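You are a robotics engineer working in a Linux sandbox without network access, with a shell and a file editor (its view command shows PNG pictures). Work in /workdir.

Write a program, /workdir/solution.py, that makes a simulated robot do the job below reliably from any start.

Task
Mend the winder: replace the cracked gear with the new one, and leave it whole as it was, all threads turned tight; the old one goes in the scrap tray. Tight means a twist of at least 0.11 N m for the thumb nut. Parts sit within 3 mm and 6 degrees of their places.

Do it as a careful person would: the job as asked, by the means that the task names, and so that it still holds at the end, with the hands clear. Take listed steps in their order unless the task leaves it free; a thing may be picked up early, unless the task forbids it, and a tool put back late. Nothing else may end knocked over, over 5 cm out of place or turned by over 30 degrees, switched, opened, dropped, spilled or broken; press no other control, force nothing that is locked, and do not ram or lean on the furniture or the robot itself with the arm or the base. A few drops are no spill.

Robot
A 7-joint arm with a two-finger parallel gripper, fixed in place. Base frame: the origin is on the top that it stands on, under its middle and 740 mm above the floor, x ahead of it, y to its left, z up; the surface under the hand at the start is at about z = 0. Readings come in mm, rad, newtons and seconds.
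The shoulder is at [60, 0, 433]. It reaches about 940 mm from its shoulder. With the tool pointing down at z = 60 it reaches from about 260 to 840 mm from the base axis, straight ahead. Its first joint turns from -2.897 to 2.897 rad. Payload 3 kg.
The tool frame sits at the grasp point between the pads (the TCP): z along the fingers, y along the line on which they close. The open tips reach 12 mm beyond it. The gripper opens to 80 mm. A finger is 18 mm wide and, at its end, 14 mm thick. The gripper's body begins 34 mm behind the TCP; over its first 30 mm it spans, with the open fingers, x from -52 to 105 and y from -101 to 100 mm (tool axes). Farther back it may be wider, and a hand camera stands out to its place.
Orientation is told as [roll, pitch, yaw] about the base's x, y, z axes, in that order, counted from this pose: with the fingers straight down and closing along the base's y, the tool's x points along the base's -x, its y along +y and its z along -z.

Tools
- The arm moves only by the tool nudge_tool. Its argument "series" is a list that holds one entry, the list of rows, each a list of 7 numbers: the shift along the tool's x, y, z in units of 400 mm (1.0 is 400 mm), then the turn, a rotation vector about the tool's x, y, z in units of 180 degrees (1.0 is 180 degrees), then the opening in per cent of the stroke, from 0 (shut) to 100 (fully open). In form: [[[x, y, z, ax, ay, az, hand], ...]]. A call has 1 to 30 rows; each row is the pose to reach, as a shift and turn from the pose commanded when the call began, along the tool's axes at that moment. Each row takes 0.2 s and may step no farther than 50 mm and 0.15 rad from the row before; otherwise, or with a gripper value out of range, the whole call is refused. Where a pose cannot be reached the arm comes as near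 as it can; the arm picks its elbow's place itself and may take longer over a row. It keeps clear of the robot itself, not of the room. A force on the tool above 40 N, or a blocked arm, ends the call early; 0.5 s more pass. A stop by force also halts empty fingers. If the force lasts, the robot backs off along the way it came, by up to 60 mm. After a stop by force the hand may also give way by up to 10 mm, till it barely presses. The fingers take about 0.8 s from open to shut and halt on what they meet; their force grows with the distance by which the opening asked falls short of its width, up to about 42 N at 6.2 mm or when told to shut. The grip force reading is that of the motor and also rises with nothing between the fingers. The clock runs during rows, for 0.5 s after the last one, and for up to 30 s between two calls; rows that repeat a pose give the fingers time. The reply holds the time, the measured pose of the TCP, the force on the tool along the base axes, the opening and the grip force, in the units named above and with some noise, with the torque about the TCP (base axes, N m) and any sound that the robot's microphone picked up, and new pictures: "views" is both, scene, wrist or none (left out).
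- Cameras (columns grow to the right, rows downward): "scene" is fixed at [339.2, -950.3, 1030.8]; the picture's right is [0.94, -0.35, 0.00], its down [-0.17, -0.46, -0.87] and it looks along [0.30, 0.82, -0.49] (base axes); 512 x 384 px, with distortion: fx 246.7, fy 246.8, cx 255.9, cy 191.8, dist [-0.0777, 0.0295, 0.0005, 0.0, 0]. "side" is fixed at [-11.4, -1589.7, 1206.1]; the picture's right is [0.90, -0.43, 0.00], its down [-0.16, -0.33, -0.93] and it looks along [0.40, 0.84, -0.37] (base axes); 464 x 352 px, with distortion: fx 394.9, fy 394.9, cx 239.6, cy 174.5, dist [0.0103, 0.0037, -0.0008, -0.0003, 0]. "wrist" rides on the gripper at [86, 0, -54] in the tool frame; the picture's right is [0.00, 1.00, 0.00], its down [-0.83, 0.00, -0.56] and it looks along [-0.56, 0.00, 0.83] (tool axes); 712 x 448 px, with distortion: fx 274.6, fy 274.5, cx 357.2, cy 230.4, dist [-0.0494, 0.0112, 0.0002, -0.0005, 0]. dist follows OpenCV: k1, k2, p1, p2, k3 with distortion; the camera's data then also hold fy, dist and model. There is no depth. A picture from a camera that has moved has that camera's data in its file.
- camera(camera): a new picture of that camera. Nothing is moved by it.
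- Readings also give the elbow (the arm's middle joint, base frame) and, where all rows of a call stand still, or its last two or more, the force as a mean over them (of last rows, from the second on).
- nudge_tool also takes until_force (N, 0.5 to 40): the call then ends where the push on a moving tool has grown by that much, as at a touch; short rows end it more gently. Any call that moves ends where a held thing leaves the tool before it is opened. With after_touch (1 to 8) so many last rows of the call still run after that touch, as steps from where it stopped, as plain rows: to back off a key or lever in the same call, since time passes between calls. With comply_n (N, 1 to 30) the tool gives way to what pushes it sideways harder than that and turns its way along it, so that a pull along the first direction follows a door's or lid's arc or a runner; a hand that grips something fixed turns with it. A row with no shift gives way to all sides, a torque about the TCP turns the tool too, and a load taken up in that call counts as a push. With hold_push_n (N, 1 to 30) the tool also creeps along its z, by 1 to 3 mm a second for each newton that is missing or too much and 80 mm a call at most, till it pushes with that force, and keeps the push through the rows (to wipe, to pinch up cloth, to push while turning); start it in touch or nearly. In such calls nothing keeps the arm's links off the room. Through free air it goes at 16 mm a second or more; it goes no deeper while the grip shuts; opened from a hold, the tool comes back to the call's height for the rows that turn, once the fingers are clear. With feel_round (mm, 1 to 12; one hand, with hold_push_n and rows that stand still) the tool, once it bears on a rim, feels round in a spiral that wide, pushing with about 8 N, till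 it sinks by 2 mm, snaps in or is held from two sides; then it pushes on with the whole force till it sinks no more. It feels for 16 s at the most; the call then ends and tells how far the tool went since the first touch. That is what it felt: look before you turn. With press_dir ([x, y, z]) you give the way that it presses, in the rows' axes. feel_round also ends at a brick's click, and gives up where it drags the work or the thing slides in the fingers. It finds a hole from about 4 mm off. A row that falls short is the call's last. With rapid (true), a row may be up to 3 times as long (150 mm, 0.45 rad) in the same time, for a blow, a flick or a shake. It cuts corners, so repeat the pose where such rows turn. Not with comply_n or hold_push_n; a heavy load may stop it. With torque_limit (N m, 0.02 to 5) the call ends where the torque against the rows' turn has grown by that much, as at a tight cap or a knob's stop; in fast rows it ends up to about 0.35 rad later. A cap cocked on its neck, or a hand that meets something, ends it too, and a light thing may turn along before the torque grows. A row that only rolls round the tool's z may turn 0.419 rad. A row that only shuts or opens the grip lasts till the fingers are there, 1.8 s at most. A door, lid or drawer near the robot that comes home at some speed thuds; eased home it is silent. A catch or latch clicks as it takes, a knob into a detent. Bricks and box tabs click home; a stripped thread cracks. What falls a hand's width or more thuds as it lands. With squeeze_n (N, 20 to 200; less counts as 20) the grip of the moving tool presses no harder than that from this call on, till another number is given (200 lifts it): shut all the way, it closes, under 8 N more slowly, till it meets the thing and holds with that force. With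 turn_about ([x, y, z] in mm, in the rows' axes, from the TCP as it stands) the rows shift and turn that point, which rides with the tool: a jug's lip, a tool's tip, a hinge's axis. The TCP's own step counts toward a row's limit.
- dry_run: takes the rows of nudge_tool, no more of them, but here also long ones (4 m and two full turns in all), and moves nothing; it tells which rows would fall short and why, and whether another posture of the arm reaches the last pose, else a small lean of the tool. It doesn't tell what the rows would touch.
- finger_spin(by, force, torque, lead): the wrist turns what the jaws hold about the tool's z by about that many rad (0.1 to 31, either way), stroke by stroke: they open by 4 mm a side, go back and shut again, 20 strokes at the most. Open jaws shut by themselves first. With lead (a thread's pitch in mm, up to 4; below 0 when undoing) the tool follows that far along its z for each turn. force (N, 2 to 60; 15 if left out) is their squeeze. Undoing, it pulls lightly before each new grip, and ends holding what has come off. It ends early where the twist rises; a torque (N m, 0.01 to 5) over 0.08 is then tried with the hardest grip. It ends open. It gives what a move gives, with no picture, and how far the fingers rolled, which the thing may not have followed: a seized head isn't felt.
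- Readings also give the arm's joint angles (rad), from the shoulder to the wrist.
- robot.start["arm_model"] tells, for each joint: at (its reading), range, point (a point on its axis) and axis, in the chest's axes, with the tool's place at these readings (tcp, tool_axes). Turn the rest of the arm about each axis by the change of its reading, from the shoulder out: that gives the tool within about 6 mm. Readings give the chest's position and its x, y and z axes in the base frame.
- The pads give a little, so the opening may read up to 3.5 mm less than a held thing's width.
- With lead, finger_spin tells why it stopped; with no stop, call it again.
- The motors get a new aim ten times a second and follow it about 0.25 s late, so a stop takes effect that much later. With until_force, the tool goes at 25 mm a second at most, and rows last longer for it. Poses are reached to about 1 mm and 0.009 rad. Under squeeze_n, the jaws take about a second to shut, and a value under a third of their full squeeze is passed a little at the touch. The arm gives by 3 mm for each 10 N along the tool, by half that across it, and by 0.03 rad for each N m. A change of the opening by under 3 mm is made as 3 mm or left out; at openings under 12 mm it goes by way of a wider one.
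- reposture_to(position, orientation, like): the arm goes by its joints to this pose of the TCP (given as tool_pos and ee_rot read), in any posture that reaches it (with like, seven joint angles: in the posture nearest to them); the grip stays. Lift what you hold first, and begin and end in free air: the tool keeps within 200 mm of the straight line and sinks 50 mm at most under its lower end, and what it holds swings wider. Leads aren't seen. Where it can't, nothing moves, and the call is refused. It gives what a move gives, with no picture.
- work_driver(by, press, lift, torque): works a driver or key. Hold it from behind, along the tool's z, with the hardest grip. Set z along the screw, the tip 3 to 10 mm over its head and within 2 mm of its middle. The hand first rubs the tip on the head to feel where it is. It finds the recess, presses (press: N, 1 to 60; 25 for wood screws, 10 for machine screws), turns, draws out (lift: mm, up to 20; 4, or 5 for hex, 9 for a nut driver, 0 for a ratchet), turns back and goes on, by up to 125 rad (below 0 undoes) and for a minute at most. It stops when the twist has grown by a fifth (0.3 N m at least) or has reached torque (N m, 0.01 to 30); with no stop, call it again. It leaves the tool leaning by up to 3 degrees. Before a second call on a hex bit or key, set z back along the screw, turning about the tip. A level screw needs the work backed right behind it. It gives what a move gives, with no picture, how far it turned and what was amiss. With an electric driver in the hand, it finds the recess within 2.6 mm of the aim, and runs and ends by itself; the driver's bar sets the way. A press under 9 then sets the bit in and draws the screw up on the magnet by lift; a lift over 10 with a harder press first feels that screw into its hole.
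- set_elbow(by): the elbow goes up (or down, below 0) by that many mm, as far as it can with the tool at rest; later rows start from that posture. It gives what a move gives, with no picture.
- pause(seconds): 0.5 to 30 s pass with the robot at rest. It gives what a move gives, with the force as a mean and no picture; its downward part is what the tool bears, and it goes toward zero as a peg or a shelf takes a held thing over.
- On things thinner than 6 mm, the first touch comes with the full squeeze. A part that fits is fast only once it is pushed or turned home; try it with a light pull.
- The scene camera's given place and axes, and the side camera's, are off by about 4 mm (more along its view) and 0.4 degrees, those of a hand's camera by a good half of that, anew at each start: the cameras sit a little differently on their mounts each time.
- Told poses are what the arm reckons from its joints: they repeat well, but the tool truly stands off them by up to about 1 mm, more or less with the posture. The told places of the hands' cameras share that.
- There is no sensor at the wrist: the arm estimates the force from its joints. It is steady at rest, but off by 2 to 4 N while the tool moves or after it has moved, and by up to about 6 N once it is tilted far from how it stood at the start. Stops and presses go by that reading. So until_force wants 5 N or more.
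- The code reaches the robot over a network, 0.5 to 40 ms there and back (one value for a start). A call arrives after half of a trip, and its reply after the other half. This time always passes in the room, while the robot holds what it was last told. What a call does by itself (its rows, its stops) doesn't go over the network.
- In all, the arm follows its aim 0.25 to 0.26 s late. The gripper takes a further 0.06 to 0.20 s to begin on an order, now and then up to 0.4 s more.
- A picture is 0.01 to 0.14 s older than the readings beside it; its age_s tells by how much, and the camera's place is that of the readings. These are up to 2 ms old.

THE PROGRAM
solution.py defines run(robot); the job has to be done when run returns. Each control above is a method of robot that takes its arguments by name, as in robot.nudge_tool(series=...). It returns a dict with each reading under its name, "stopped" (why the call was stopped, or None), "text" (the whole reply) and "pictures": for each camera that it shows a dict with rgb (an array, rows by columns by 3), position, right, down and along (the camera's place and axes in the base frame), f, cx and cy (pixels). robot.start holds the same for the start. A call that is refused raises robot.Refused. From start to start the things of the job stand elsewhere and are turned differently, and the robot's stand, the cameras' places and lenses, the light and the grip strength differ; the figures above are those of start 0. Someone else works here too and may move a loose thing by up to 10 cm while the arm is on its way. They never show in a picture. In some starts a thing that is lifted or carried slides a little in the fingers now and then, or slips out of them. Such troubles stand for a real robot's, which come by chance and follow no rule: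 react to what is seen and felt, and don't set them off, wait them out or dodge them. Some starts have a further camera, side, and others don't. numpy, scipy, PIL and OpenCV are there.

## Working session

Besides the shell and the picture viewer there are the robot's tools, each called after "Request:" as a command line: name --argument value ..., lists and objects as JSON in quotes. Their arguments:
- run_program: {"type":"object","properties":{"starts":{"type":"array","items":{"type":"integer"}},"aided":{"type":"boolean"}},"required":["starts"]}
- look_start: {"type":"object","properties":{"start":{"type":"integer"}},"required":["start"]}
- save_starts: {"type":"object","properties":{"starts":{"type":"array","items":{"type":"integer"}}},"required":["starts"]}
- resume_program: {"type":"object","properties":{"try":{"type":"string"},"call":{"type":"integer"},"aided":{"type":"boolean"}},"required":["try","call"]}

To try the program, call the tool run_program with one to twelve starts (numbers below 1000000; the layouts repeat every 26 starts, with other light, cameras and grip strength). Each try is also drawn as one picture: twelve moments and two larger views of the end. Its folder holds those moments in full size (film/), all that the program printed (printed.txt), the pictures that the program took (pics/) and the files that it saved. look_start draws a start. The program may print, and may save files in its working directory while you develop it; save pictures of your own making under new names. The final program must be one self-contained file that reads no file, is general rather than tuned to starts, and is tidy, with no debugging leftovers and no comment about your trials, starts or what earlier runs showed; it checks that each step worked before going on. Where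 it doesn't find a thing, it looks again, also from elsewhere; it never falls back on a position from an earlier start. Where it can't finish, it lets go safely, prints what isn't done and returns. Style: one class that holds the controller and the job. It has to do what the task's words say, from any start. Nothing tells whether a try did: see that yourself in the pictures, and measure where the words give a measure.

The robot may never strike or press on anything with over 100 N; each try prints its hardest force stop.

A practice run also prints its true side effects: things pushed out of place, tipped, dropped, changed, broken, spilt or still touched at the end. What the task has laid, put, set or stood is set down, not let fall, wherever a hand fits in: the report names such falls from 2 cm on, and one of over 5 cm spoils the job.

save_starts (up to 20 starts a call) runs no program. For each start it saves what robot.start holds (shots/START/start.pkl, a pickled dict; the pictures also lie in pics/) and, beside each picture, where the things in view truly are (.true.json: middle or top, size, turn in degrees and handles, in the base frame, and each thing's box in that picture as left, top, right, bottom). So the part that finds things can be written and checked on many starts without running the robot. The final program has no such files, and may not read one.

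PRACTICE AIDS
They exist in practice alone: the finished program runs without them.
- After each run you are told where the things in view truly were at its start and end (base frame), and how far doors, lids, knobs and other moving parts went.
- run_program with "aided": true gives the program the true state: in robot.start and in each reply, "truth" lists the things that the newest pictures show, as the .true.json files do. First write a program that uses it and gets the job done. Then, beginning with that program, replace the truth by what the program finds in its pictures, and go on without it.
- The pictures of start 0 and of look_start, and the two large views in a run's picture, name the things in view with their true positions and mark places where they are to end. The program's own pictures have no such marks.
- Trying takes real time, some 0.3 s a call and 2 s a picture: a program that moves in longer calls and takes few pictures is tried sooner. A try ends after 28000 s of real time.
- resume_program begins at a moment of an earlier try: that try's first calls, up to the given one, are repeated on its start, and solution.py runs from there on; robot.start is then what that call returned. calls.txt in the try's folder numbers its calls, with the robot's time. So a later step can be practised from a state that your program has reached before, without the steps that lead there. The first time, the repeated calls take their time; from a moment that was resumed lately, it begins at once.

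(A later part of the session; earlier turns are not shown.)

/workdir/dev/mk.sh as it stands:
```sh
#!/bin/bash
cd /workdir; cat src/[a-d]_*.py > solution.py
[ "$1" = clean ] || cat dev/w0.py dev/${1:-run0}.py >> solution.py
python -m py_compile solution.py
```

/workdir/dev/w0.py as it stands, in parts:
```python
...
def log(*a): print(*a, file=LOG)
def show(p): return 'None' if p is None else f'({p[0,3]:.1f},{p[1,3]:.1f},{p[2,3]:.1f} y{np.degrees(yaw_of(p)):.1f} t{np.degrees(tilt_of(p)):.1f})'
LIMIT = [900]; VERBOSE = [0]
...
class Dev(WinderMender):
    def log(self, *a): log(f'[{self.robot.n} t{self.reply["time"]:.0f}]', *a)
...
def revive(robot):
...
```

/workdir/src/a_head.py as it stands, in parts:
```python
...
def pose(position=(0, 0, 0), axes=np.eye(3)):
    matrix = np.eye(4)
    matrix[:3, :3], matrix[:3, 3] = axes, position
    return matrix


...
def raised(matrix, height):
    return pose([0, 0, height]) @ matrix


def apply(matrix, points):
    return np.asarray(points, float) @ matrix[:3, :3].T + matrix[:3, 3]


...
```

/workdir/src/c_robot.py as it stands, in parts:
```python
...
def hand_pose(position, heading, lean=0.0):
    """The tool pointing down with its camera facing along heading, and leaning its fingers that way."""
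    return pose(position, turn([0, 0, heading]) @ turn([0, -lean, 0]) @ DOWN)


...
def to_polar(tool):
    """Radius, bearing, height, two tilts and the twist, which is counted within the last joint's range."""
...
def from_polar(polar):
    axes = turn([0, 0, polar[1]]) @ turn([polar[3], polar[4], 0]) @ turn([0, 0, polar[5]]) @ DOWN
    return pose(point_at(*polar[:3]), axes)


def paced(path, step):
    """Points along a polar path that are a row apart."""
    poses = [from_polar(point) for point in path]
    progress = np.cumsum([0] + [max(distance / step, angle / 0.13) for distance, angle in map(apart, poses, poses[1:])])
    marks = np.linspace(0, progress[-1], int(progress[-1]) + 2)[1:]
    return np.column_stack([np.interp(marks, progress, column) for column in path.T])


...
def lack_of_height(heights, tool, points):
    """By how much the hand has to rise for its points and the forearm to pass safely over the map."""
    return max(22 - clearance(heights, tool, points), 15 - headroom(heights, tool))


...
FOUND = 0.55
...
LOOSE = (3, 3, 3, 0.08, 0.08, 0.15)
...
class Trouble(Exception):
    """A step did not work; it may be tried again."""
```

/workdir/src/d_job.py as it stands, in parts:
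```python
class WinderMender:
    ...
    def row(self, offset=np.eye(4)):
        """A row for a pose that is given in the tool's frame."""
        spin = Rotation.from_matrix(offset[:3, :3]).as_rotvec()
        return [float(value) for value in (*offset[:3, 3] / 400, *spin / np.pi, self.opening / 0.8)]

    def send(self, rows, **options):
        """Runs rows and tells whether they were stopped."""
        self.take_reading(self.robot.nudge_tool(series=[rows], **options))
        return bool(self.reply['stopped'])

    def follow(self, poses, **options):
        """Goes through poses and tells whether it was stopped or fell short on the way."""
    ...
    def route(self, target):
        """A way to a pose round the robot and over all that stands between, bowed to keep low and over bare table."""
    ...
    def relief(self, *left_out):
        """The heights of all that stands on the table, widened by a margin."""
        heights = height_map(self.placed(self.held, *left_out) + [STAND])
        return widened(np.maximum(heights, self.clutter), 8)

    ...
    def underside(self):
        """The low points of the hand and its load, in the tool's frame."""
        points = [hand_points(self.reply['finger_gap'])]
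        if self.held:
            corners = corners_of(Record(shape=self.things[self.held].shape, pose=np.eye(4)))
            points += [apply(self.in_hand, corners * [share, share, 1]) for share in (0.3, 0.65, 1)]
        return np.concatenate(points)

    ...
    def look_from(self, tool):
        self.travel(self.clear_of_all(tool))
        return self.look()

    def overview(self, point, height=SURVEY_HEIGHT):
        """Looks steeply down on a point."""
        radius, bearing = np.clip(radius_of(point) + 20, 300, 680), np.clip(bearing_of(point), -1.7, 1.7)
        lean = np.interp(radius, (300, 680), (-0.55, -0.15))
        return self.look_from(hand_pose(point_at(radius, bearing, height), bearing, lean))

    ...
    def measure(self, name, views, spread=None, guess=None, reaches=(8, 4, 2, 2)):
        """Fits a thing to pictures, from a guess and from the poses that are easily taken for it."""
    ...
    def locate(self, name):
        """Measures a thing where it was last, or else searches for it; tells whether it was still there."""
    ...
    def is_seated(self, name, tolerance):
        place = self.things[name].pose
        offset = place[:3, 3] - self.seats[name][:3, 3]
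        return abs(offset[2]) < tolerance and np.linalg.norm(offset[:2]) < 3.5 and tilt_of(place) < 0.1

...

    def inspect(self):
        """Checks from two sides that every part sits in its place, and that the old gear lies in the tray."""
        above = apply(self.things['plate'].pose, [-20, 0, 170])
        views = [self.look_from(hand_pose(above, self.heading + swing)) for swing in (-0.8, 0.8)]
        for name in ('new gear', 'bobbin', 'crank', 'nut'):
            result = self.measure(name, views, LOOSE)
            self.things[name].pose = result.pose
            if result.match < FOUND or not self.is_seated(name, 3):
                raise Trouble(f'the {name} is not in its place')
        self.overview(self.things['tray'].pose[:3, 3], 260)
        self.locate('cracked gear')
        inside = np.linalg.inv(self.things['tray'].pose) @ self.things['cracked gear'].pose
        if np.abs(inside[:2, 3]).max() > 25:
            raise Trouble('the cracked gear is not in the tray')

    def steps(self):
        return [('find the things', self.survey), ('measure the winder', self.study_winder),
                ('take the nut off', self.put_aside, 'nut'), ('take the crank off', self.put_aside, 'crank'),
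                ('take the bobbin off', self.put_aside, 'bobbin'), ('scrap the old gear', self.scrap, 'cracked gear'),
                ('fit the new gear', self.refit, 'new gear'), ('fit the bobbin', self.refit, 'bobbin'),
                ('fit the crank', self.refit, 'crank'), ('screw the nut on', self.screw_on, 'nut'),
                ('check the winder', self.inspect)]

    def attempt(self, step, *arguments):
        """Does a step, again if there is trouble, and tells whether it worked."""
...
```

View /workdir/runs/037_start56/film.png

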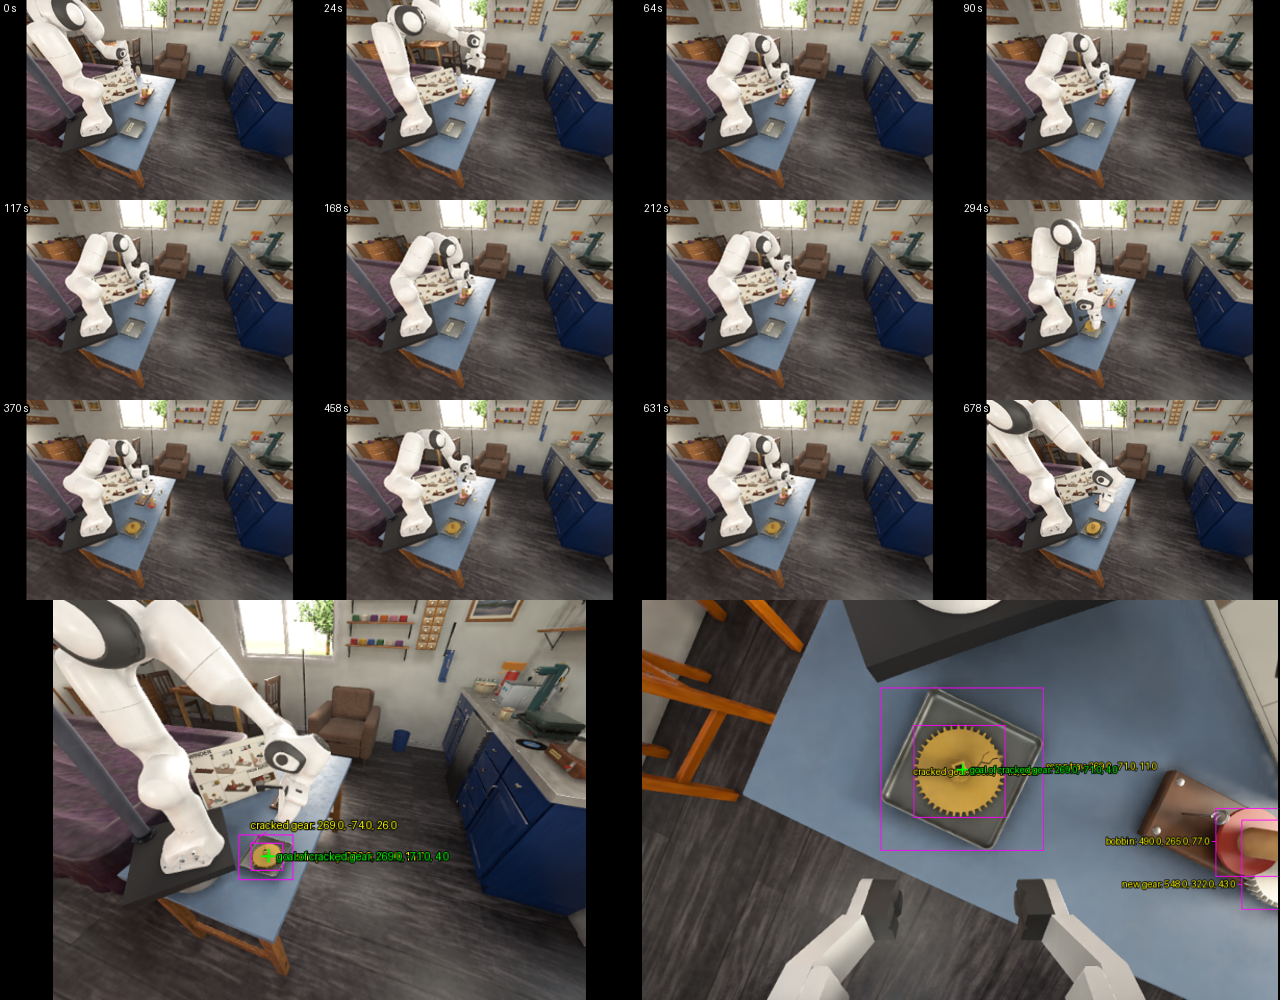

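```bash
cd /workdir; cat src/a_head.py; cat dev/x2.py
```

```text
"""Mends the winder: takes it apart, scraps the cracked gear and builds it up again on the new one.

Lengths are in mm and angles in rad; a pose is a 4 x 4 matrix in the robot's base frame. Things are
found by their colours, then measured by fitting their outlines to the wrist camera's pictures.
"""
from contextlib import suppress
from itertools import islice, product
from operator import itemgetter
from types import SimpleNamespace as Record

import cv2
import numpy as np
from scipy.spatial import ConvexHull
from scipy.spatial.transform import Rotation

COLOURS = {
    'table': (118, 140, 172), 'plate': (115, 80, 62), 'brass': (160, 120, 35),
    'steel': (160, 158, 162), 'yellow': (182, 148, 70), 'white': (220, 220, 218),
    'red': (162, 62, 57), 'wood': (170, 128, 86), 'green': (48, 88, 66),
    'hole': (35, 24, 14), 'bore': (62, 58, 50), 'tray': (106, 110, 115), 'finger': (50, 50, 52)}
STUFF = {name: number for number, name in enumerate(COLOURS)}


# Poses

def turn(vector):
    return cv2.Rodrigues(np.array(vector, float))[0]


def pose(position=(0, 0, 0), axes=np.eye(3)):
    matrix = np.eye(4)
    matrix[:3, :3], matrix[:3, 3] = axes, position
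    return matrix


def upright(position, yaw):
    return pose(position, turn([0, 0, yaw]))


def raised(matrix, height):
    return pose([0, 0, height]) @ matrix


def apply(matrix, points):
    return np.asarray(points, float) @ matrix[:3, :3].T + matrix[:3, 3]


def yaw_of(matrix):
    return np.arctan2(matrix[1, 0], matrix[0, 0])


def tilt_of(matrix):
    return np.arccos(np.clip(matrix[2, 2], -1, 1))


def wrap(angle, period=2 * np.pi):
    return (angle + period / 2) % period - period / 2


def apart(first, second):
    """The distance and the angle between two poses."""
    return (np.linalg.norm(first[:3, 3] - second[:3, 3]),
            Rotation.from_matrix(first[:3, :3].T @ second[:3, :3]).magnitude())


# Shapes: a shape is a list of convex bodies, each of one stuff

def solid(stuff, points):
    """A convex body with its face planes and its edges."""
    points = np.asarray(points, float)
    hull = ConvexHull(points)
    planes = hull.equations
    face, corner = np.nonzero(hull.neighbors > np.arange(len(planes))[:, None])
    other = hull.neighbors[face, corner]
    sharp = (planes[face, :3] * planes[other, :3]).sum(1) < 0.99999
    face, corner, other = face[sharp], corner[sharp], other[sharp]
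    ends = np.stack([hull.simplices[face, (corner + k) % 3] for k in (1, 2)], 1)
    middle = (points.min(0) + points.max(0)) / 2
    return Record(stuff=stuff, points=points, ends=ends, middle=middle,
                  sides=np.stack([planes[face], planes[other]], 1),
                  planes=np.unique(planes.round(6), axis=0),
                  radius=np.linalg.norm(points - middle, axis=1).max())


def lathe(stuff, profile, at=(0, 0), sides=32):
    """A round body from (radius, height) pairs."""
    angles = np.arange(sides) * 2 * np.pi / sides
    return solid(stuff, [(at[0] + r * np.cos(a), at[1] + r * np.sin(a), z) for r, z in profile for a in angles])


def block(stuff, xs, ys, profile):
    """A square-cornered body from (inset, height) pairs."""
    return solid(stuff, [(x + i * inset, y + j * inset, z) for inset, z in profile
                         for x, i in zip(xs, (1, -1)) for y, j in zip(ys, (1, -1))])


def moved(shape, matrix):
    return [solid(body.stuff, apply(matrix, body.points)) for body in shape]


def ring_of(body, count, phase=0.0):
    return [moved([body], upright((0, 0, 0), 2 * np.pi * (k + phase) / count))[0] for k in range(count)]


def plate_shape():
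    """The winder's foot, with the gear's axle at the origin and the bobbin's behind it."""
    return ([block('plate', (-205, 114.8), (-52, 52), [(2.7, 0), (0, 2.7), (0, 14.1), (1.3, 17.2), (4.4, 18.5)]),
             lathe('steel', [(4, 21), (4, 66)], sides=16),
             lathe('steel', [(3, 66), (3, 74.2), (2.3, 74.9)], sides=16),
             lathe('steel', [(4, 21), (4, 68), (2.5, 70)], (-81, 0), 16)]
            + [lathe('brass', [(12, 18.5), (12, 21)], (x, 0), 24) for x in (0, -81)]
            + [lathe('steel', [(5.5, 18.5), (5.5, 19), (3.3, 19.1)], (x, y), 16)
               for x in (-191.7, 101.4) for y in (-38, 38)])


def gear_shape(stuff, bore):
    tooth = [(r, side * half, z) for r, full, tapered in ((55, 3.6, 2.0), (62.7, 1.0, 0.55)) for side in (-1, 1)
             for half, z in ((tapered, 0), (full, 3.1), (full, 8.8), (tapered, 11.9))]
    return [lathe(stuff, [(57, 0), (57, 11.9)], sides=80), lathe(stuff, [(14.5, 11.9), (14.5, 35.5)]),
            block(stuff, (-7.8, 7.8), (-7.8, 7.8), [(0, 35.5), (0, 42), (0.8, 44)]),
            block(bore, (-4.33, 4.33), (-4.33, 4.33), [(0, 44), (0, 44.05)])] + ring_of(solid(stuff, tooth), 40)


def bobbin_shape():
    return [lathe('red', [(21, 0), (21, 16.5)], sides=14), lathe('red', [(46, 16.5), (46, 20.7)], sides=64),
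            lathe('wood', [(20.2, 20.7), (15.25, 108.9), (13.6, 112)])]


def crank_shape():
    return (ring_of(block('green', (8.35, 14.9), (-14.9, 14.9), [(0, 0), (0, 9.4)]), 4)
            + [block('green', (14.9, 55), (-7.8, 7.8), [(0, 0.4), (0, 9)]),
               lathe('wood', [(5.6, 9), (8.9, 15.2), (8.9, 42.1), (7.7, 44.7)], (45.3, 0), 24)])


def nut_shape():
    """Eight lobes, with a flat between two of them facing each axis."""
    cos, sin = np.cos(np.pi / 8), np.sin(np.pi / 8)
    lobe = [point for inset, z in ((0, 4.5), (0, 15.9), (1.9, 18)) for side in (-1, 1) for point in (
        (13.65 - inset, side * 0.95, z), ((12.65 - inset) * cos, side * (12.65 - inset) * sin, z))]
    return (ring_of(solid('brass', lobe + [(0, 0, 4.5), (0, 0, 18)]), 8, 0.5)
            + [lathe('brass', [(9.3, 0), (9.3, 4.5)], sides=16), lathe('hole', [(3, -0.05), (3, 18.05)], sides=16)])


def tray_shape():
    end = np.array([(74, 70, 0), (79, 70, 0), (80, 74, 22), (83.5, 74, 22)])
    wall, corner = solid('tray', [*end, *end * [1, -1, 1]]), solid('tray', [*end, *end[:, [1, 0, 2]], (81, 81, 22)])
    return ring_of(wall, 4) + ring_of(corner, 4) + [block('tray', (-76, 76), (-76, 76), [(0, 0), (0, 4)]),
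                                                    block('white', (-45, 45), (16, 44), [(0, 4), (0, 4.1)])]


def on_leaflet(x, z):
    return x, 0.56 * z - 96, z


def leaflet_shape():
    """A board that leans back over its foot, in strips so that the map can follow its slope."""
    levels = np.linspace(0, 265, 13)
    return [solid('white', [np.add(on_leaflet(x, z), [0, back, 0]) for x in (-210, 210) for z in strip for back in (0, 3)])
            for strip in zip(levels, levels[1:])] + [block('white', (-160, 160), (-90, 96), [(0, 0), (0, 2)])]


def leaflet_marks():
    """The blank margin of the leaflet's face, and the table in front of it."""
    along = np.linspace(-200, 200, 15)
    margin = [(x, z) for x in along for z in (12, 255)] + [(x, z) for x in (-200, 200) for z in (12, 36, 60, 120, 180)]
    table = [(x, -110, 0) for x in along] + [(x, y, 0) for x in (-228, 228) for y in (-110, -96, -80)]
    return {STUFF['white']: np.array([on_leaflet(*spot) for spot in margin]), STUFF['table']: np.array(table)}


def finger_shape(gap):
    """The fingers in the tool frame, a little oversize: they hide what lies behind them."""
    links = ([(0, 13, 10.5), (16, 13, 10.5), (0, -13, 10.5), (19, -13, 10.5)],
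             [(2, -13, 11), (19, -13, 11), (2, -45, 14), (34, -45, 14)])
    return [solid('finger', [(end * half, side * (gap / 2 + y), z) for y, z, half in link for end in (-1, 1)])
            for side in (-1, 1) for link in links]


def corners_of(thing):
    return apply(thing.pose, np.concatenate([body.points for body in thing.shape]))


# Maps of the table

CELL = 4.0
MAP_POINTS = np.mgrid[-1100:1100:CELL, -1100:1100:CELL, 0:1].transpose(1, 2, 3, 0)[:, :, 0]


def cells_of(points):
    return np.clip(np.round((points[..., :2] - MAP_POINTS[0, 0, :2]) / CELL).astype(int), 0, len(MAP_POINTS) - 1)


def read_map(chart, points):
    cells = cells_of(points)
    return chart[cells[..., 0], cells[..., 1]]


def distance_to(mask):
    return cv2.distanceTransform((~mask).astype(np.uint8), cv2.DIST_L2, 5) * CELL


def widened(chart, radius):
    size = 2 * int(radius / CELL) + 1
    return cv2.dilate(chart, cv2.getStructuringElement(cv2.MORPH_ELLIPSE, (size, size)))


def height_map(things):
    heights = np.zeros(MAP_POINTS.shape[:2], np.float32)
    bodies = [apply(thing.pose, body.points) for thing in things for body in thing.shape]
    for points in sorted(bodies, key=lambda body: body[:, 2].max()):
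        cv2.fillConvexPoly(heights, cv2.convexHull(cells_of(points)[:, ::-1].astype(np.int32)), points[:, 2].max())
    return heights


ATTEMPTS = 9
class Dropper(Dev):
    drops = {}
    def align(self, name):
        self.arm = True
        try: return super().align(name)
        finally: self.arm = False
    arm = False
    def travel0(self, t): super().travel(t)
    def travel(self, target):
        name = self.held
        if self.arm and name and self.drops.get(name, 0) > 0:
            self.drops[name] -= 1
            path = paced(self.route(target), 18)
            d = np.array([np.linalg.norm(from_polar(p)[:2, 3] - target[:2, 3]) for p in path])
            want = self.rng.uniform(8, 110) if name != 'bobbin' else 130; k = int(np.argmax(d < want))
            self.follow([from_polar(p) for p in path[:max(k - 2, 1)]])
            if self.drops[name] < 2:
                t = to_polar(self.tool); t[3:5] = self.rng.uniform(-0.5, 0.5), self.rng.uniform(0.6, 1.0); t = from_polar(t)
                t = raised(t, 12 - clearance(self.relief(), t, self.underside()))
                self.travel0(t); path = [to_polar(t)] * (k + 2)
            self.held = None; self.opening = self.things[name].width + 16
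            self.follow([from_polar(p) for p in path[max(k - 2, 1):k + 1]] or [self.tool]); self.send([self.row()] * 3)
            self.things[name].pose = self.tool @ self.in_hand; self.lost = name
            self.log('DROP', name, show(self.things[name].pose), 'd', round(want), [x for x in self.reply['text'].split('\n') if 'thud' in x])
            raise Trouble('dropped')
        super().travel(target)
def run(robot):
    LIMIT[0] = 2500
    m = Dropper(Counting(robot, 0)); m.rng = np.random.default_rng(int(os.getcwd().split('start')[-1]))
    m.drops = {'bobbin': 1, 'crank': 4, 'nut': 5}
    steps = m.steps()
    while steps and m.attempt(*steps[0][1:]): steps.pop(0)
    m.log('LEFT', [s[0] for s in steps])
```

```bash
cd /workdir; cat src/b_vis.py
```

```text
# Pictures

def tint(rgb):
    """Colour in a form that shade and exposure change little."""
    logs = np.log(np.asarray(rgb, np.float32) + 10)
    return logs - 0.7 * logs.mean(-1, keepdims=True)


TINTS = tint(list(COLOURS.values()))


def balance(rgb):
    """The picture with its exposure and colour cast set by the blue table top."""
    pixels = rgb[::4, ::4].reshape(-1, 3)
    red, green, blue = np.log(pixels + 10).T
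    table = (np.abs(blue - red - 0.37) < 0.22) & (np.abs(green - (red + blue) / 2) < 0.07) & (green > 4.2)
    return rgb * (COLOURS['table'] / np.median(pixels[table], 0)).astype(np.float32) if table.mean() > 0.03 else rgb


def make_view(picture, mount, hand):
    """A picture with its camera; mount is the camera's offset from its told pose, hand what rides with it."""
    u, _, vt = np.linalg.svd(np.column_stack([picture[k] for k in ('right', 'down', 'along')]))
    told = pose(picture['position'], u @ vt)
    rgb = balance(cv2.GaussianBlur(picture['rgb'].astype(np.float32), (0, 0), 0.6))
    return Record(told=told, camera=told @ mount, rgb=rgb, tint=tint(rgb), hand=hand,
                  focal=np.array([picture['f'], picture.get('fy', picture['f'])]),
                  centre=np.array([picture['cx'], picture['cy']]),
                  dist=np.array(picture.get('dist', np.zeros(5)), float))


def distort(view, flat):
    k1, k2, p1, p2, k3 = view.dist
    x, y = flat[..., 0], flat[..., 1]
    r2 = x * x + y * y
    gain = 1 + r2 * (k1 + r2 * (k2 + r2 * k3))
    return np.stack([x * gain + 2 * p1 * x * y + p2 * (r2 + 2 * x * x),
                     y * gain + 2 * p2 * x * y + p1 * (r2 + 2 * y * y)], -1)


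def project(view, points):
    """Pixels of base-frame points; those far outside the lens's field land outside the picture."""
    local = (points - view.camera[:3, 3]) @ view.camera[:3, :3]
    flat = local[..., :2] / np.maximum(local[..., 2:], 1e-3)
    flat = np.where((np.abs(flat[..., :1]) < 1.7) & (np.abs(flat[..., 1:]) < 1.7), flat, 1.7)
    return distort(view, flat) * view.focal + view.centre


def rays(view, pixels):
    seen = (pixels - view.centre) / view.focal
    flat = seen.copy()
    for _ in range(6):
        flat += seen - distort(view, flat)
    ways = np.column_stack([flat, np.ones(len(flat))]) @ view.camera[:3, :3].T
    return ways / np.linalg.norm(ways, axis=1, keepdims=True)


def in_picture(view, pixels, margin=0):
    return ((pixels >= margin) & (pixels <= np.array(view.rgb.shape[1::-1]) - 1 - margin)).all(-1)


def sample(image, pixels, outside=None):
    pixels = pixels.astype(np.float32)
    border = cv2.BORDER_REPLICATE if outside is None else cv2.BORDER_CONSTANT
    return cv2.remap(image, pixels[..., 0], pixels[..., 1], cv2.INTER_LINEAR, None, border, outside or 0)


def trace(origin, ways, things):
    """What rays from one point meet first: its stuff, the index of its thing (or -1) and its distance."""
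    stuff, owner = np.full(len(ways), STUFF['table']), np.full(len(ways), -1)
    depth = np.full(len(ways), np.inf)
    for index, thing in enumerate(things):
        eye = apply(np.linalg.inv(thing.pose), origin)
        local = ways @ thing.pose[:3, :3]
        for body in thing.shape:
            offset = body.middle - eye
            near = np.nonzero((local @ offset) ** 2 > offset @ offset - body.radius ** 2)[0]
            if not len(near):
                continue
            slope = local[near] @ body.planes[:, :3].T + 1e-12
            crossing = -(body.planes[:, :3] @ eye + body.planes[:, 3]) / slope
            enter = np.where(slope < 0, crossing, 0).max(1)
            first = (enter > 0) & (enter < np.where(slope > 0, crossing, np.inf).min(1)) & (enter < depth[near])
            near = near[first]
            stuff[near], owner[near], depth[near] = STUFF[body.stuff], index, enter[first]
    return stuff, owner, depth


def cast(view, pixels, things):
    return trace(view.camera[:3, 3], rays(view, pixels), things + view.hand)


def hidden(view, things):
    """A mask of the picture's pixels that show these things or the hand."""
    height, width = view.rgb.shape[:2]
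    pixels = np.mgrid[2:width:4, 2:height:4].T.astype(float)
    met = (cast(view, pixels.reshape(-1, 2), things)[1] >= 0).reshape(pixels.shape[:2]).astype(np.uint8)
    mask = cv2.resize(cv2.dilate(met, np.ones((3, 3))), (width, height), interpolation=cv2.INTER_NEAREST) > 0
    mask[int(view.centre[1] + 0.5 * view.focal[1]):] = True
    return mask


def mismatch(tints, stuff):
    """How far colours are from a stuff's, squared, in units of what light and gloss do to it."""
    miss = tints - TINTS[stuff]
    shade = miss.mean(-1)
    colourful = np.linalg.norm(TINTS[stuff] - TINTS[stuff].mean())
    return ((miss - shade[..., None]) ** 2).sum(-1) / (0.05 + 0.2 * colourful) ** 2 + (shade / 0.11) ** 2


def likeness(view, stuff):
    """For each pixel, how well (0 to 1) it agrees with a stuff's colour rather than with a rival's."""
    rivals = [STUFF['tray'], STUFF['white']] if stuff == STUFF['table'] else [STUFF['table']]
    agreement = np.array([np.exp(-mismatch(view.tint, kind) / 2) for kind in [stuff] + rivals])
    return (agreement[0] / (agreement.sum(0) + 0.08)).astype(np.float32)


def from_above(thing, count, reach):
    """The spots that a square grid of upright rays meets, with their stuff and whether they are the thing's."""
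    grid = np.mgrid[-count:count + 1, -count:count + 1].reshape(2, -1).T * reach / count
    ways = np.column_stack([grid, np.full(len(grid), -1e4)])
    ways /= np.linalg.norm(ways, axis=1, keepdims=True)
    stuff, owner, depth = trace(np.array([0, 0, 1e4]), ways, [thing])
    return ways * np.where(owner < 0, -1e4 / ways[:, 2], depth)[:, None] + [0, 0, 1e4], stuff, owner == 0


def top_view(shape):
    """Marks for a standing shape: spots spread over it as seen from above, and over the table round it, by stuff."""
    thing = Record(shape=shape, pose=np.eye(4))
    extent = np.linalg.norm(corners_of(thing)[:, :2], axis=1).max()
    points, stuff, own = from_above(thing, 40, extent * 40 / 24)
    away = cv2.distanceTransform((~own).reshape(81, 81).astype(np.uint8), cv2.DIST_L2, 3).ravel() * extent / 24
    wanted = own | (np.abs(away - 6 - 0.09 * extent) < 2 + 0.02 * extent)
    marks = {}
    for kind in set(stuff):
        spots = points[wanted & (stuff == kind)]
        if len(spots) > 0.06 * own.sum() or kind == STUFF['table']:
            marks[kind] = spots[np.random.default_rng(0).permutation(len(spots))[:40]]
    return marks


def sweep(view, marks, middle, radius, yaws):
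    """The standing poses near middle in which the picture has the colours that a thing's marks ask for."""
    extent = np.linalg.norm(np.concatenate(list(marks.values()))[:, :2], axis=1).max()
    cell = max(min(extent / 14, 6), radius / 110)
    pad, half = int(extent / cell) + 2, int(radius / cell)
    grid = np.mgrid[-half - pad:half + pad + 1, -half - pad:half + pad + 1].transpose(1, 2, 0) * cell + middle[:2]
    mask, layers, pixels = hidden(view, []), {}, {}
    for stuff, spots in marks.items():
        image = np.where(mask, np.float32(0.3), likeness(view, stuff))
        for level in set(np.round(spots[:, 2] / 6)):
            if level not in pixels:
                pixels[level] = project(view, np.dstack([grid, np.full(grid.shape[:2], 6 * level)]))
            layers[stuff, level] = sample(image, pixels[level], 0.3)
    size = 2 * half + 1
    scores = np.ones((len(yaws), size, size), np.float32)
    for score, yaw in zip(scores, yaws):
        for stuff, spots in marks.items():
            cells = np.round(spots @ turn([0, 0, yaw]).T / [cell, cell, 6]).astype(int)
            score *= (sum(layers[stuff, level][pad + i:pad + i + size, pad + j:pad + j + size]
                          for i, j, level in cells) / len(cells)) ** (1 / len(marks))
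    peaks = []
    for _ in range(3):
        k, i, j = np.unravel_index(scores.argmax(), scores.shape)
        peaks.append(Record(score=scores[k, i, j], pose=upright([*grid[pad + i, pad + j], 0], yaws[k])))
        scores[:, np.linalg.norm(grid - grid[pad + i, pad + j], axis=2)[pad:-pad, pad:-pad] < 0.75 * extent] = 0
    return [peak for peak in peaks if peak.score > 0.42]


def aspects(shape):
    """A shape as seen from many ways: for each, spots spread evenly over what shows, and the area per spot."""
    corners = corners_of(Record(shape=shape, pose=np.eye(4)))
    middle = (corners.min(0) + corners.max(0)) / 2
    extent = np.linalg.norm(corners - middle, axis=1).max()
    sides = []
    for k in range(150):
        axes = turn([0, np.arccos(1 - (k + 0.5) / 75), 0]) @ turn([0, 0, 2.4 * k])
        points, stuff, own = from_above(Record(shape=shape, pose=pose(-axes @ middle, axes)), 17, extent)
        chosen = np.nonzero(own)[0][np.linspace(0, own.sum() - 1, 90).astype(int)]
        sides.append((axes[2], points[chosen] @ axes, stuff[chosen], own.mean()))
    ways, spots, stuff, areas = map(np.array, zip(*sides))
    return Record(middle=middle, extent=extent, ways=ways, spots=spots, stuff=stuff, areas=areas)


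def evidence(view, others, table):
    """For each stuff and every second pixel, how much better it explains the colour than the known things do."""
    height, width = view.rgb.shape[:2]
    pixels, eye = np.mgrid[0:width:2, 0:height:2].T.astype(float), view.camera[:3, 3]
    ways = rays(view, pixels.reshape(-1, 2))
    known, _, depth = (part.reshape(pixels.shape[:2]) for part in trace(eye, ways, others))
    counted = read_map(table, eye + ways * eye[2] / np.maximum(-ways[:, 2:], 0.01)).reshape(known.shape)
    misfit = np.array([np.minimum(mismatch(view.tint[::2, ::2], stuff) / 7, 1) for stuff in STUFF.values()])
    gains = np.minimum(np.take_along_axis(misfit, known[None], 0), 0.7) - misfit
    gains = np.where(counted, gains, np.minimum(gains, 0)) * ~hidden(view, [])[::2, ::2]
    return np.pad(gains, ((0, 0), (1, 1), (1, 1))), np.pad(depth, 1)


def rummage(views, shape, others, table, middle, radius):
    """Poses of any tilt near middle in which a shape explains most of what the known things leave unexplained."""
    looks, heights, random = aspects(shape), height_map(others), np.random.default_rng(0)
    clues = [evidence(view, others, table) for view in views]

    def score(centres, axes, strictness):
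        total = 0
        for view, (gains, depth) in zip(views, clues):
            toward = ((view.camera[:3, 3] - centres)[:, None] @ axes)[:, 0]
            nearness = np.exp(50 * (toward @ looks.ways.T / np.linalg.norm(toward, axis=1, keepdims=True) - 1))
            side = nearness.argmax(1)
            points = looks.spots[side] @ axes.transpose(0, 2, 1) + centres[:, None]
            distance = np.linalg.norm(points - view.camera[:3, 3], axis=2)
            cells = np.clip(project(view, points) / 2 + 1.5, 0, np.array(depth.shape[::-1]) - 1).astype(int)
            gain = gains[looks.stuff[side], cells[..., 1], cells[..., 0]]
            gain *= distance < depth[cells[..., 1], cells[..., 0]] + 2
            gain[points[..., 2] < read_map(heights, points) - 2] = -0.7
            gain[gain < 0] *= strictness
            total += gain.mean(1) * (nearness @ looks.areas) / nearness.sum(1)
        return total

    low, high = [*(middle[:2] - radius), 5], [*(middle[:2] + radius), 65 + looks.extent / 2]
    centres, axes = random.uniform(low, high, (20000, 3)), Rotation.random(20000, random).as_matrix()
    best = np.argsort(-score(centres, axes, 0.2))[:80]
    centres, axes = centres[best], axes[best]
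    for scale in np.geomspace(1, 0.08, 40):
        steps = random.normal(0, scale, (80, 16, 6)) * random.integers(0, 2, (80, 16, 2)).repeat(3, 2)
        steps[:, 0] = 0
        centres = np.clip(centres[:, None] + steps[..., :3] * (4 + looks.extent / 6), low, high).reshape(-1, 3)
        axes = Rotation.from_rotvec(0.7 * steps[..., 3:].reshape(-1, 3)).as_matrix() @ axes.repeat(16, 0)
        scores = score(centres, axes, 1.2 - scale).reshape(80, 16)
        best = scores.argmax(1) + 16 * np.arange(80)
        centres, axes = centres[best], axes[best]
    found = []
    for k in np.argsort(-scores.max(1)):
        if all(np.linalg.norm(centres[k] - centres[j]) > 8 or axes[k, :, 2] @ axes[j, :, 2] < 0.96 for j in found):
            found.append(k)
    return [pose(centres[k], axes[k]) @ pose(-looks.middle) for k in found[:10]]


def outline(view, things, index, spacing=3.0):
    """Points on the visible borders between one thing's stuffs and what lies beside them."""
    thing = things[index]
    eye = np.append(apply(np.linalg.inv(thing.pose), view.camera[:3, 3]), 1)
    ends, middles, stuff = [], [], []
    for body in thing.shape:
        front = body.sides @ eye > 0
        rim = body.ends[front[:, 0] != front[:, 1]]
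        ends.append(body.points[rim])
        middles += [body.middle] * len(rim)
        stuff += [STUFF[body.stuff]] * len(rim)
    ends = np.concatenate(ends)
    spans = np.linalg.norm(ends[:, 1] - ends[:, 0], axis=1) * view.focal[0]
    spans /= np.linalg.norm(ends.mean(1) - eye[:3], axis=1) * spacing
    counts = np.ceil(spans).astype(int)
    edge = np.repeat(np.arange(len(ends)), counts)
    share = (np.arange(len(edge)) - (np.cumsum(counts) - counts)[edge] + 0.5) / counts[edge]
    way = ends[edge, 1] - ends[edge, 0]
    points = ends[edge, 0] + way * share[:, None]
    pixels = project(view, apply(thing.pose, points))
    tangent = (project(view, apply(thing.pose, points + 0.01 * way)) - pixels) * 100 / counts[edge, None]
    length = np.linalg.norm(tangent, axis=1) + 1e-9
    normals = tangent[:, ::-1] * [1, -1] / length[:, None]
    inward = project(view, apply(thing.pose, 0.95 * points + 0.05 * np.array(middles)[edge])) - pixels
    normals *= -np.sign((inward * normals).sum(1))[:, None]
    keep = np.nonzero(in_picture(view, pixels, 4) & (length > 0.4))[0]
    beside = np.concatenate([pixels[keep] + k * normals[keep] for k in (-1.0, 1.5)])
    (inner, outer), (owner, neighbour), _ = (x.reshape(2, -1) for x in cast(view, beside, things))
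    seen = (owner == index) & (inner == np.array(stuff)[edge][keep]) & (outer != inner) & (neighbour < len(things))
    keep = keep[seen]
    return Record(points=points[keep], normals=normals[keep], weights=np.minimum(length[keep] / spacing, 1),
                  inner=inner[seen], outer=outer[seen])


def find_edges(view, pixels, border, reach):
    """How far along each normal an edge lies, and how plain it is (0 to 1).

    The expected change of colour counts most; in glare or shade any other change has to do.
    """
    steps = np.arange(-reach - 3, reach + 3.1, 0.5)
    track = pixels[:, None] + steps[None, :, None] * border.normals[:, None]
    tints, colours = sample(view.tint, track), sample(view.rgb, track)
    expected = TINTS[border.outer] - TINTS[border.inner]
    size = np.linalg.norm(expected, axis=1, keepdims=True)
    change = tints[:, 8:-4] - tints[:, 4:-8]
    along, strength = (change * (expected / size)[:, None]).sum(2), np.linalg.norm(change, axis=2)
    across = np.sqrt(np.maximum(strength ** 2 - along ** 2, 0))
    score = np.maximum((along - 0.5 * across) / size, 0.3 * strength / (strength + 0.08))
    best = np.argmax(score * (1 - 0.3 * (steps[6:-6] / reach) ** 2), 1)
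    rows = np.arange(len(best))
    window = colours[rows[:, None], best[:, None] + np.arange(1, 12)]
    contrast = window[:, 8] - window[:, 2]
    slope = np.maximum((np.diff(window, axis=1) * contrast[:, None]).sum(2), 0) ** 2
    slope *= np.hanning(14)[2:-2] ** 0.5
    shift = slope @ np.arange(-2.25, 2.3, 0.5) / (slope.sum(1) + 1e-9)
    return steps[best + 6] + shift, np.clip((score[rows, best] - 0.09) / 0.12, 0, 1)


def fit(views, thing, others, spread, reaches=(8, 4, 2, 2), mount=None):
    """Moves a thing (and the camera's mount, if given) till its outline lies on the pictures' edges.

    spread is the freedom round its present pose: three shifts and three turns, in base axes.
    Returns the pose, the length and the share of the outline that was found there, and the mount.
    """
    thing = Record(shape=thing.shape, pose=thing.pose)
    spreads = np.concatenate([spread, [1e-6] * 6 if mount is None else [2.5] * 3 + [0.006] * 3])
    total = np.zeros(12)
    for reach in reaches:
        terms = []
        for view in views:
            border = outline(view, [thing] + others, 0)
            if len(border.points):
                pixels = project(view, apply(thing.pose, border.points))
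                offset, plain = find_edges(view, pixels, border, reach)
                terms.append((view, border, pixels + offset[:, None] * border.normals, plain))
        for tolerance in np.array([1.0, 0.7, 0.5, 0.5]) * (reach + 1):
            normal, pull = np.diag(spreads ** -2.0), -total / spreads ** 2
            found, sought = 0, 8
            for view, border, edges, plain in terms:
                points = apply(thing.pose, border.points)
                pixels = project(view, points)
                slopes = np.column_stack([((project(view, points + 0.1 * axis) - pixels) * border.normals).sum(1) * 10
                                          for axis in np.eye(3)])
                miss = ((edges - pixels) * border.normals).sum(1)
                eye, axes = view.camera[:3, 3], view.camera[:3, :3]
                rows = np.hstack([slopes, np.cross(points - thing.pose[:3, 3], slopes),
                                  -slopes @ axes, -np.cross(points - eye, slopes) @ axes])
                weights = border.weights * plain * np.maximum(1 - (miss / tolerance) ** 2, 0) ** 2
                normal += rows.T @ (rows * weights[:, None])
                pull += rows.T @ (miss * weights)
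                found += (border.weights * plain)[np.abs(miss) < 1].sum()
                sought += border.weights.sum()
            step = np.linalg.solve(normal, pull)
            total += step
            thing.pose = pose(thing.pose[:3, 3] + step[:3], turn(step[3:6]) @ thing.pose[:3, :3])
            if mount is not None:
                mount = mount @ pose(step[6:9], turn(step[9:]))
                for view in views:
                    view.camera = view.told @ mount
    return Record(pose=thing.pose, found=found, match=found / sought, mount=mount)
```

```bash
cd /workdir; cat dev/ed.py; python - <<'E'
import sys; sys.path.insert(0,'dev')
from ed import *
s=open('src/d_job.py').read()
old=s[s.index("    def inspect(self):"):s.index("    def steps(self):")]
new='''    def inspect(self):
        """Checks that the old gear lies in the tray, and from two sides that every part sits in its place."""
        self.overview(self.things['tray'].pose[:3, 3], 260)
        self.locate('cracked gear')
        inside = np.linalg.inv(self.things['tray'].pose) @ self.things['cracked gear'].pose
        if np.abs(inside[:2, 3]).max() > 25:
            raise Trouble('the cracked gear is not in the tray')
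        above = apply(self.things['plate'].pose, [-20, 0, 170])
        views = [self.look_from(hand_pose(above, self.heading + swing)) for swing in (-0.8, 0.8)]
        for name in ('new gear', 'bobbin', 'crank', 'nut'):
            result = self.measure(name, views, LOOSE)
            self.things[name].pose = result.pose
            if result.match < FOUND or not self.is_seated(name, 3):
                raise Trouble(f'the {name} is not in its place')

'''
open('src/d_job.py','w').write(s.replace(old,new))
E
cat > dev/x2.py <<'E'


ATTEMPTS = 14
class Dropper(Dev):
    drops = {}
    def align(self, name):
        self.arm = True
        try: return super().align(name)
        finally: self.arm = False
    arm = False
    def travel0(self, t): super().travel(t)
    def travel(self, target):
        name = self.held
        if self.arm and name and self.drops.get(name):
            kind = self.drops[name].pop(0)
            path = paced(self.route(target), 18)
            d = np.array([np.linalg.norm(from_polar(p)[:2, 3] - target[:2, 3]) for p in path])
            want = self.rng.uniform(8, 90) if name != 'bobbin' else 130; k = int(np.argmax(d < want))
            if kind:
                t = to_polar(self.tool); t[3:5] = 0, -kind; t[5] = self.rng.uniform(-1, 1); t[0] = np.clip(t[0], 380, 520); t = from_polar(t)
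                t = raised(t, max(lack_of_height(self.relief(), t, self.underside()), 0))
                self.travel0(t); path = [to_polar(t)] * (k + 2)
            else:
                self.follow([from_polar(p) for p in path[:max(k - 2, 1)]])
            self.held = None; self.opening = self.things[name].width + 16
            self.follow([from_polar(p) for p in path[max(k - 2, 1):k + 1]] or [self.tool]); self.send([self.row()] * 3)
            self.things[name].pose = self.tool @ self.in_hand; self.lost = name
            self.log('DROP', name, kind, show(self.things[name].pose), 'd', round(want), [x for x in self.reply['text'].split('\n') if 'thud' in x])
            raise Trouble('dropped')
        super().travel(target)
def run(robot):
    LIMIT[0] = 2500
    m, first = revive(robot); m.__class__ = Dropper
    m.rng = np.random.default_rng(int(os.getcwd().split('start')[-1]))
    m.drops = {'nut': [0, 0, 1.0, 0, -0.9, 0]}
    steps = m.steps()[first:]
    m.tighten_nut = lambda: None
    m.save = lambda k: None
    m.attempt(*steps[0][1:])
    m.log('LEFT', m.drops)
E
bash dev/mk.sh x2; for s in 56 59 60 61; do grep "step 8 done" runs/037_start$s/log.txt; done; sed -n 290,297p runs/037_start56/calls.txt | cut -c1-100
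```

```text
def sub(f,a,b,n=1):
    f='/workdir/src/'+f if not f.startswith('/') else f
    s=open(f).read()
    assert s.count(a)>=1,('missing',a)
    assert n!=1 or s.count(a)==1,('many',a)
    open(f,'w').write(s.replace(a,b))
def fn(f,name,text):
    "replace a def (method or function) by text"
    import re
    f='/workdir/src/'+f; s=open(f).read()
    m=re.search(r'^( *)def '+name+r'\(',s,re.M); ind=m.group(1)
    e=re.search(r'^'+(r' {0,%d}'%len(ind))+r'[^ \n]',s[m.end():].split('\n',1)[1],re.M)
    end=len(s) if e is None else m.end()+len(s[m.end():].split('\n',1)[0])+1+e.start()
    old=s[m.start():end]; gap=old[len(old.rstrip('\n')):]
    open(f,'w').write(s[:m.start()]+(text.strip('\n')+gap if text.strip() else '')+s[end:])
[294 t459] === step 8 done
[268 t417] === step 8 done
[284 t437] === step 8 done
[280 t429] === step 8 done
290 454.6 s nudge_tool
291 455.4 s nudge_tool
292 456.8 s nudge_tool
293 458.4 s nudge_tool
294 459.1 s nudge_tool
295 459.4 s dry_run
296 460.5 s nudge_tool
297 462.6 s nudge_tool
```

Request:
resume_program --try "037_start59" --call 268 --aided true

```text
start 59: the program ran to its end; ended at 694 s after 174 calls; force stops 1, the hardest at 64 N; side effects: yw nut is still touched; picture: runs/038_start59/film.png
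truly, at the start (base frame, mm): new gear middle [828.0, -373.0, 22.0], turned 154.0 degrees; bobbin middle [534.0, -260.0, 77.0], turned 0.0 degrees; crank middle [637.0, -260.0, 78.0], turned 0.0 degrees; thumb nut middle [615.0, -260.0, 76.0], turned 0.0 degrees; cracked gear middle [615.0, -260.0, 43.0], turned 0.0 degrees; scrap tray top [140.0, -340.0, 4.0], turned 0.0 degrees; scrap tray middle [140.0, -340.0, 11.0], turned 0.0 degrees
truly, at the end (base frame, mm): new gear middle [615.0, -259.0, 43.0], turned -180.0 degrees; bobbin middle [534.0, -260.0, 77.0], turned -3.0 degrees; crank middle [639.0, -259.0, 77.0], turned 0.0 degrees; thumb nut middle [353.0, -352.0, 131.0], turned 108.0 degrees; cracked gear middle [137.0, -339.0, 26.0], turned -45.0 degrees; scrap tray top [140.0, -340.0, 4.0], turned 0.0 degrees; scrap tray middle [140.0, -340.0, 11.0], turned 0.0 degrees; leaflet middle [424.0, -38.0, 133.0], turned -5.0 degrees
revived /workdir/runs/037_start59/state8.pkl
Trouble: dropped.
Trouble: the arm did not get there.
Trouble: the arm did not get there.
Trouble: the arm did not get there.
Trouble: the arm did not get there.
Trouble: the arm did not get there.
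Trouble: the arm did not get there.
Trouble: the arm did not get there.
Trouble: the arm did not get there.
Trouble: the arm did not get there.
Trouble: the arm did not get there.
Trouble: the arm did not get there.
Trouble: the arm did not get there.
Trouble: the nut slipped out of the fingers.
```

Request:
resume_program --try "037_start61" --call 280 --aided true

```text
start 61: the program ran to its end; ended at 953 s after 503 calls; force stops 1, the hardest at 45 N; side effects: none; picture: runs/039_start61/film.png
truly, at the start (base frame, mm): new gear middle [745.0, 391.0, 22.0], turned 45.0 degrees; bobbin middle [420.0, 123.0, 77.0], turned 45.0 degrees; crank middle [493.0, 196.0, 78.0], turned 45.0 degrees; thumb nut middle [477.0, 180.0, 76.0], turned 45.0 degrees; cracked gear middle [477.0, 180.0, 43.0], turned 45.0 degrees; scrap tray top [198.0, -212.0, 4.0], turned 45.0 degrees; leaflet middle [258.0, 334.0, 133.0], turned 60.0 degrees
truly, at the end (base frame, mm): new gear middle [477.0, 180.0, 43.0], turned 45.0 degrees; bobbin middle [420.0, 123.0, 77.0], turned 46.0 degrees; crank middle [494.0, 197.0, 77.0], turned 45.0 degrees; thumb nut middle [550.0, 154.0, 9.0], turned 160.0 degrees; cracked gear middle [197.0, -213.0, 26.0], turned -45.0 degrees; scrap tray top [198.0, -212.0, 4.0], turned 45.0 degrees; leaflet middle [258.0, 334.0, 133.0], turned 60.0 degrees
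revived /workdir/runs/037_start61/state8.pkl
Trouble: dropped.
Trouble: dropped.
Trouble: dropped.
Trouble: dropped.
Trouble: the fingers did not get round the nut.
Trouble: the fingers did not get round the nut.
Trouble: the fingers did not get round the nut.
Trouble: the fingers did not get round the nut.
Trouble: the fingers did not get round the nut.
Trouble: the fingers did not get round the nut.
Trouble: the fingers did not get round the nut.
Trouble: the fingers did not get round the nut.
Trouble: the fingers did not get round the nut.
Trouble: the fingers did not get round the nut.
```

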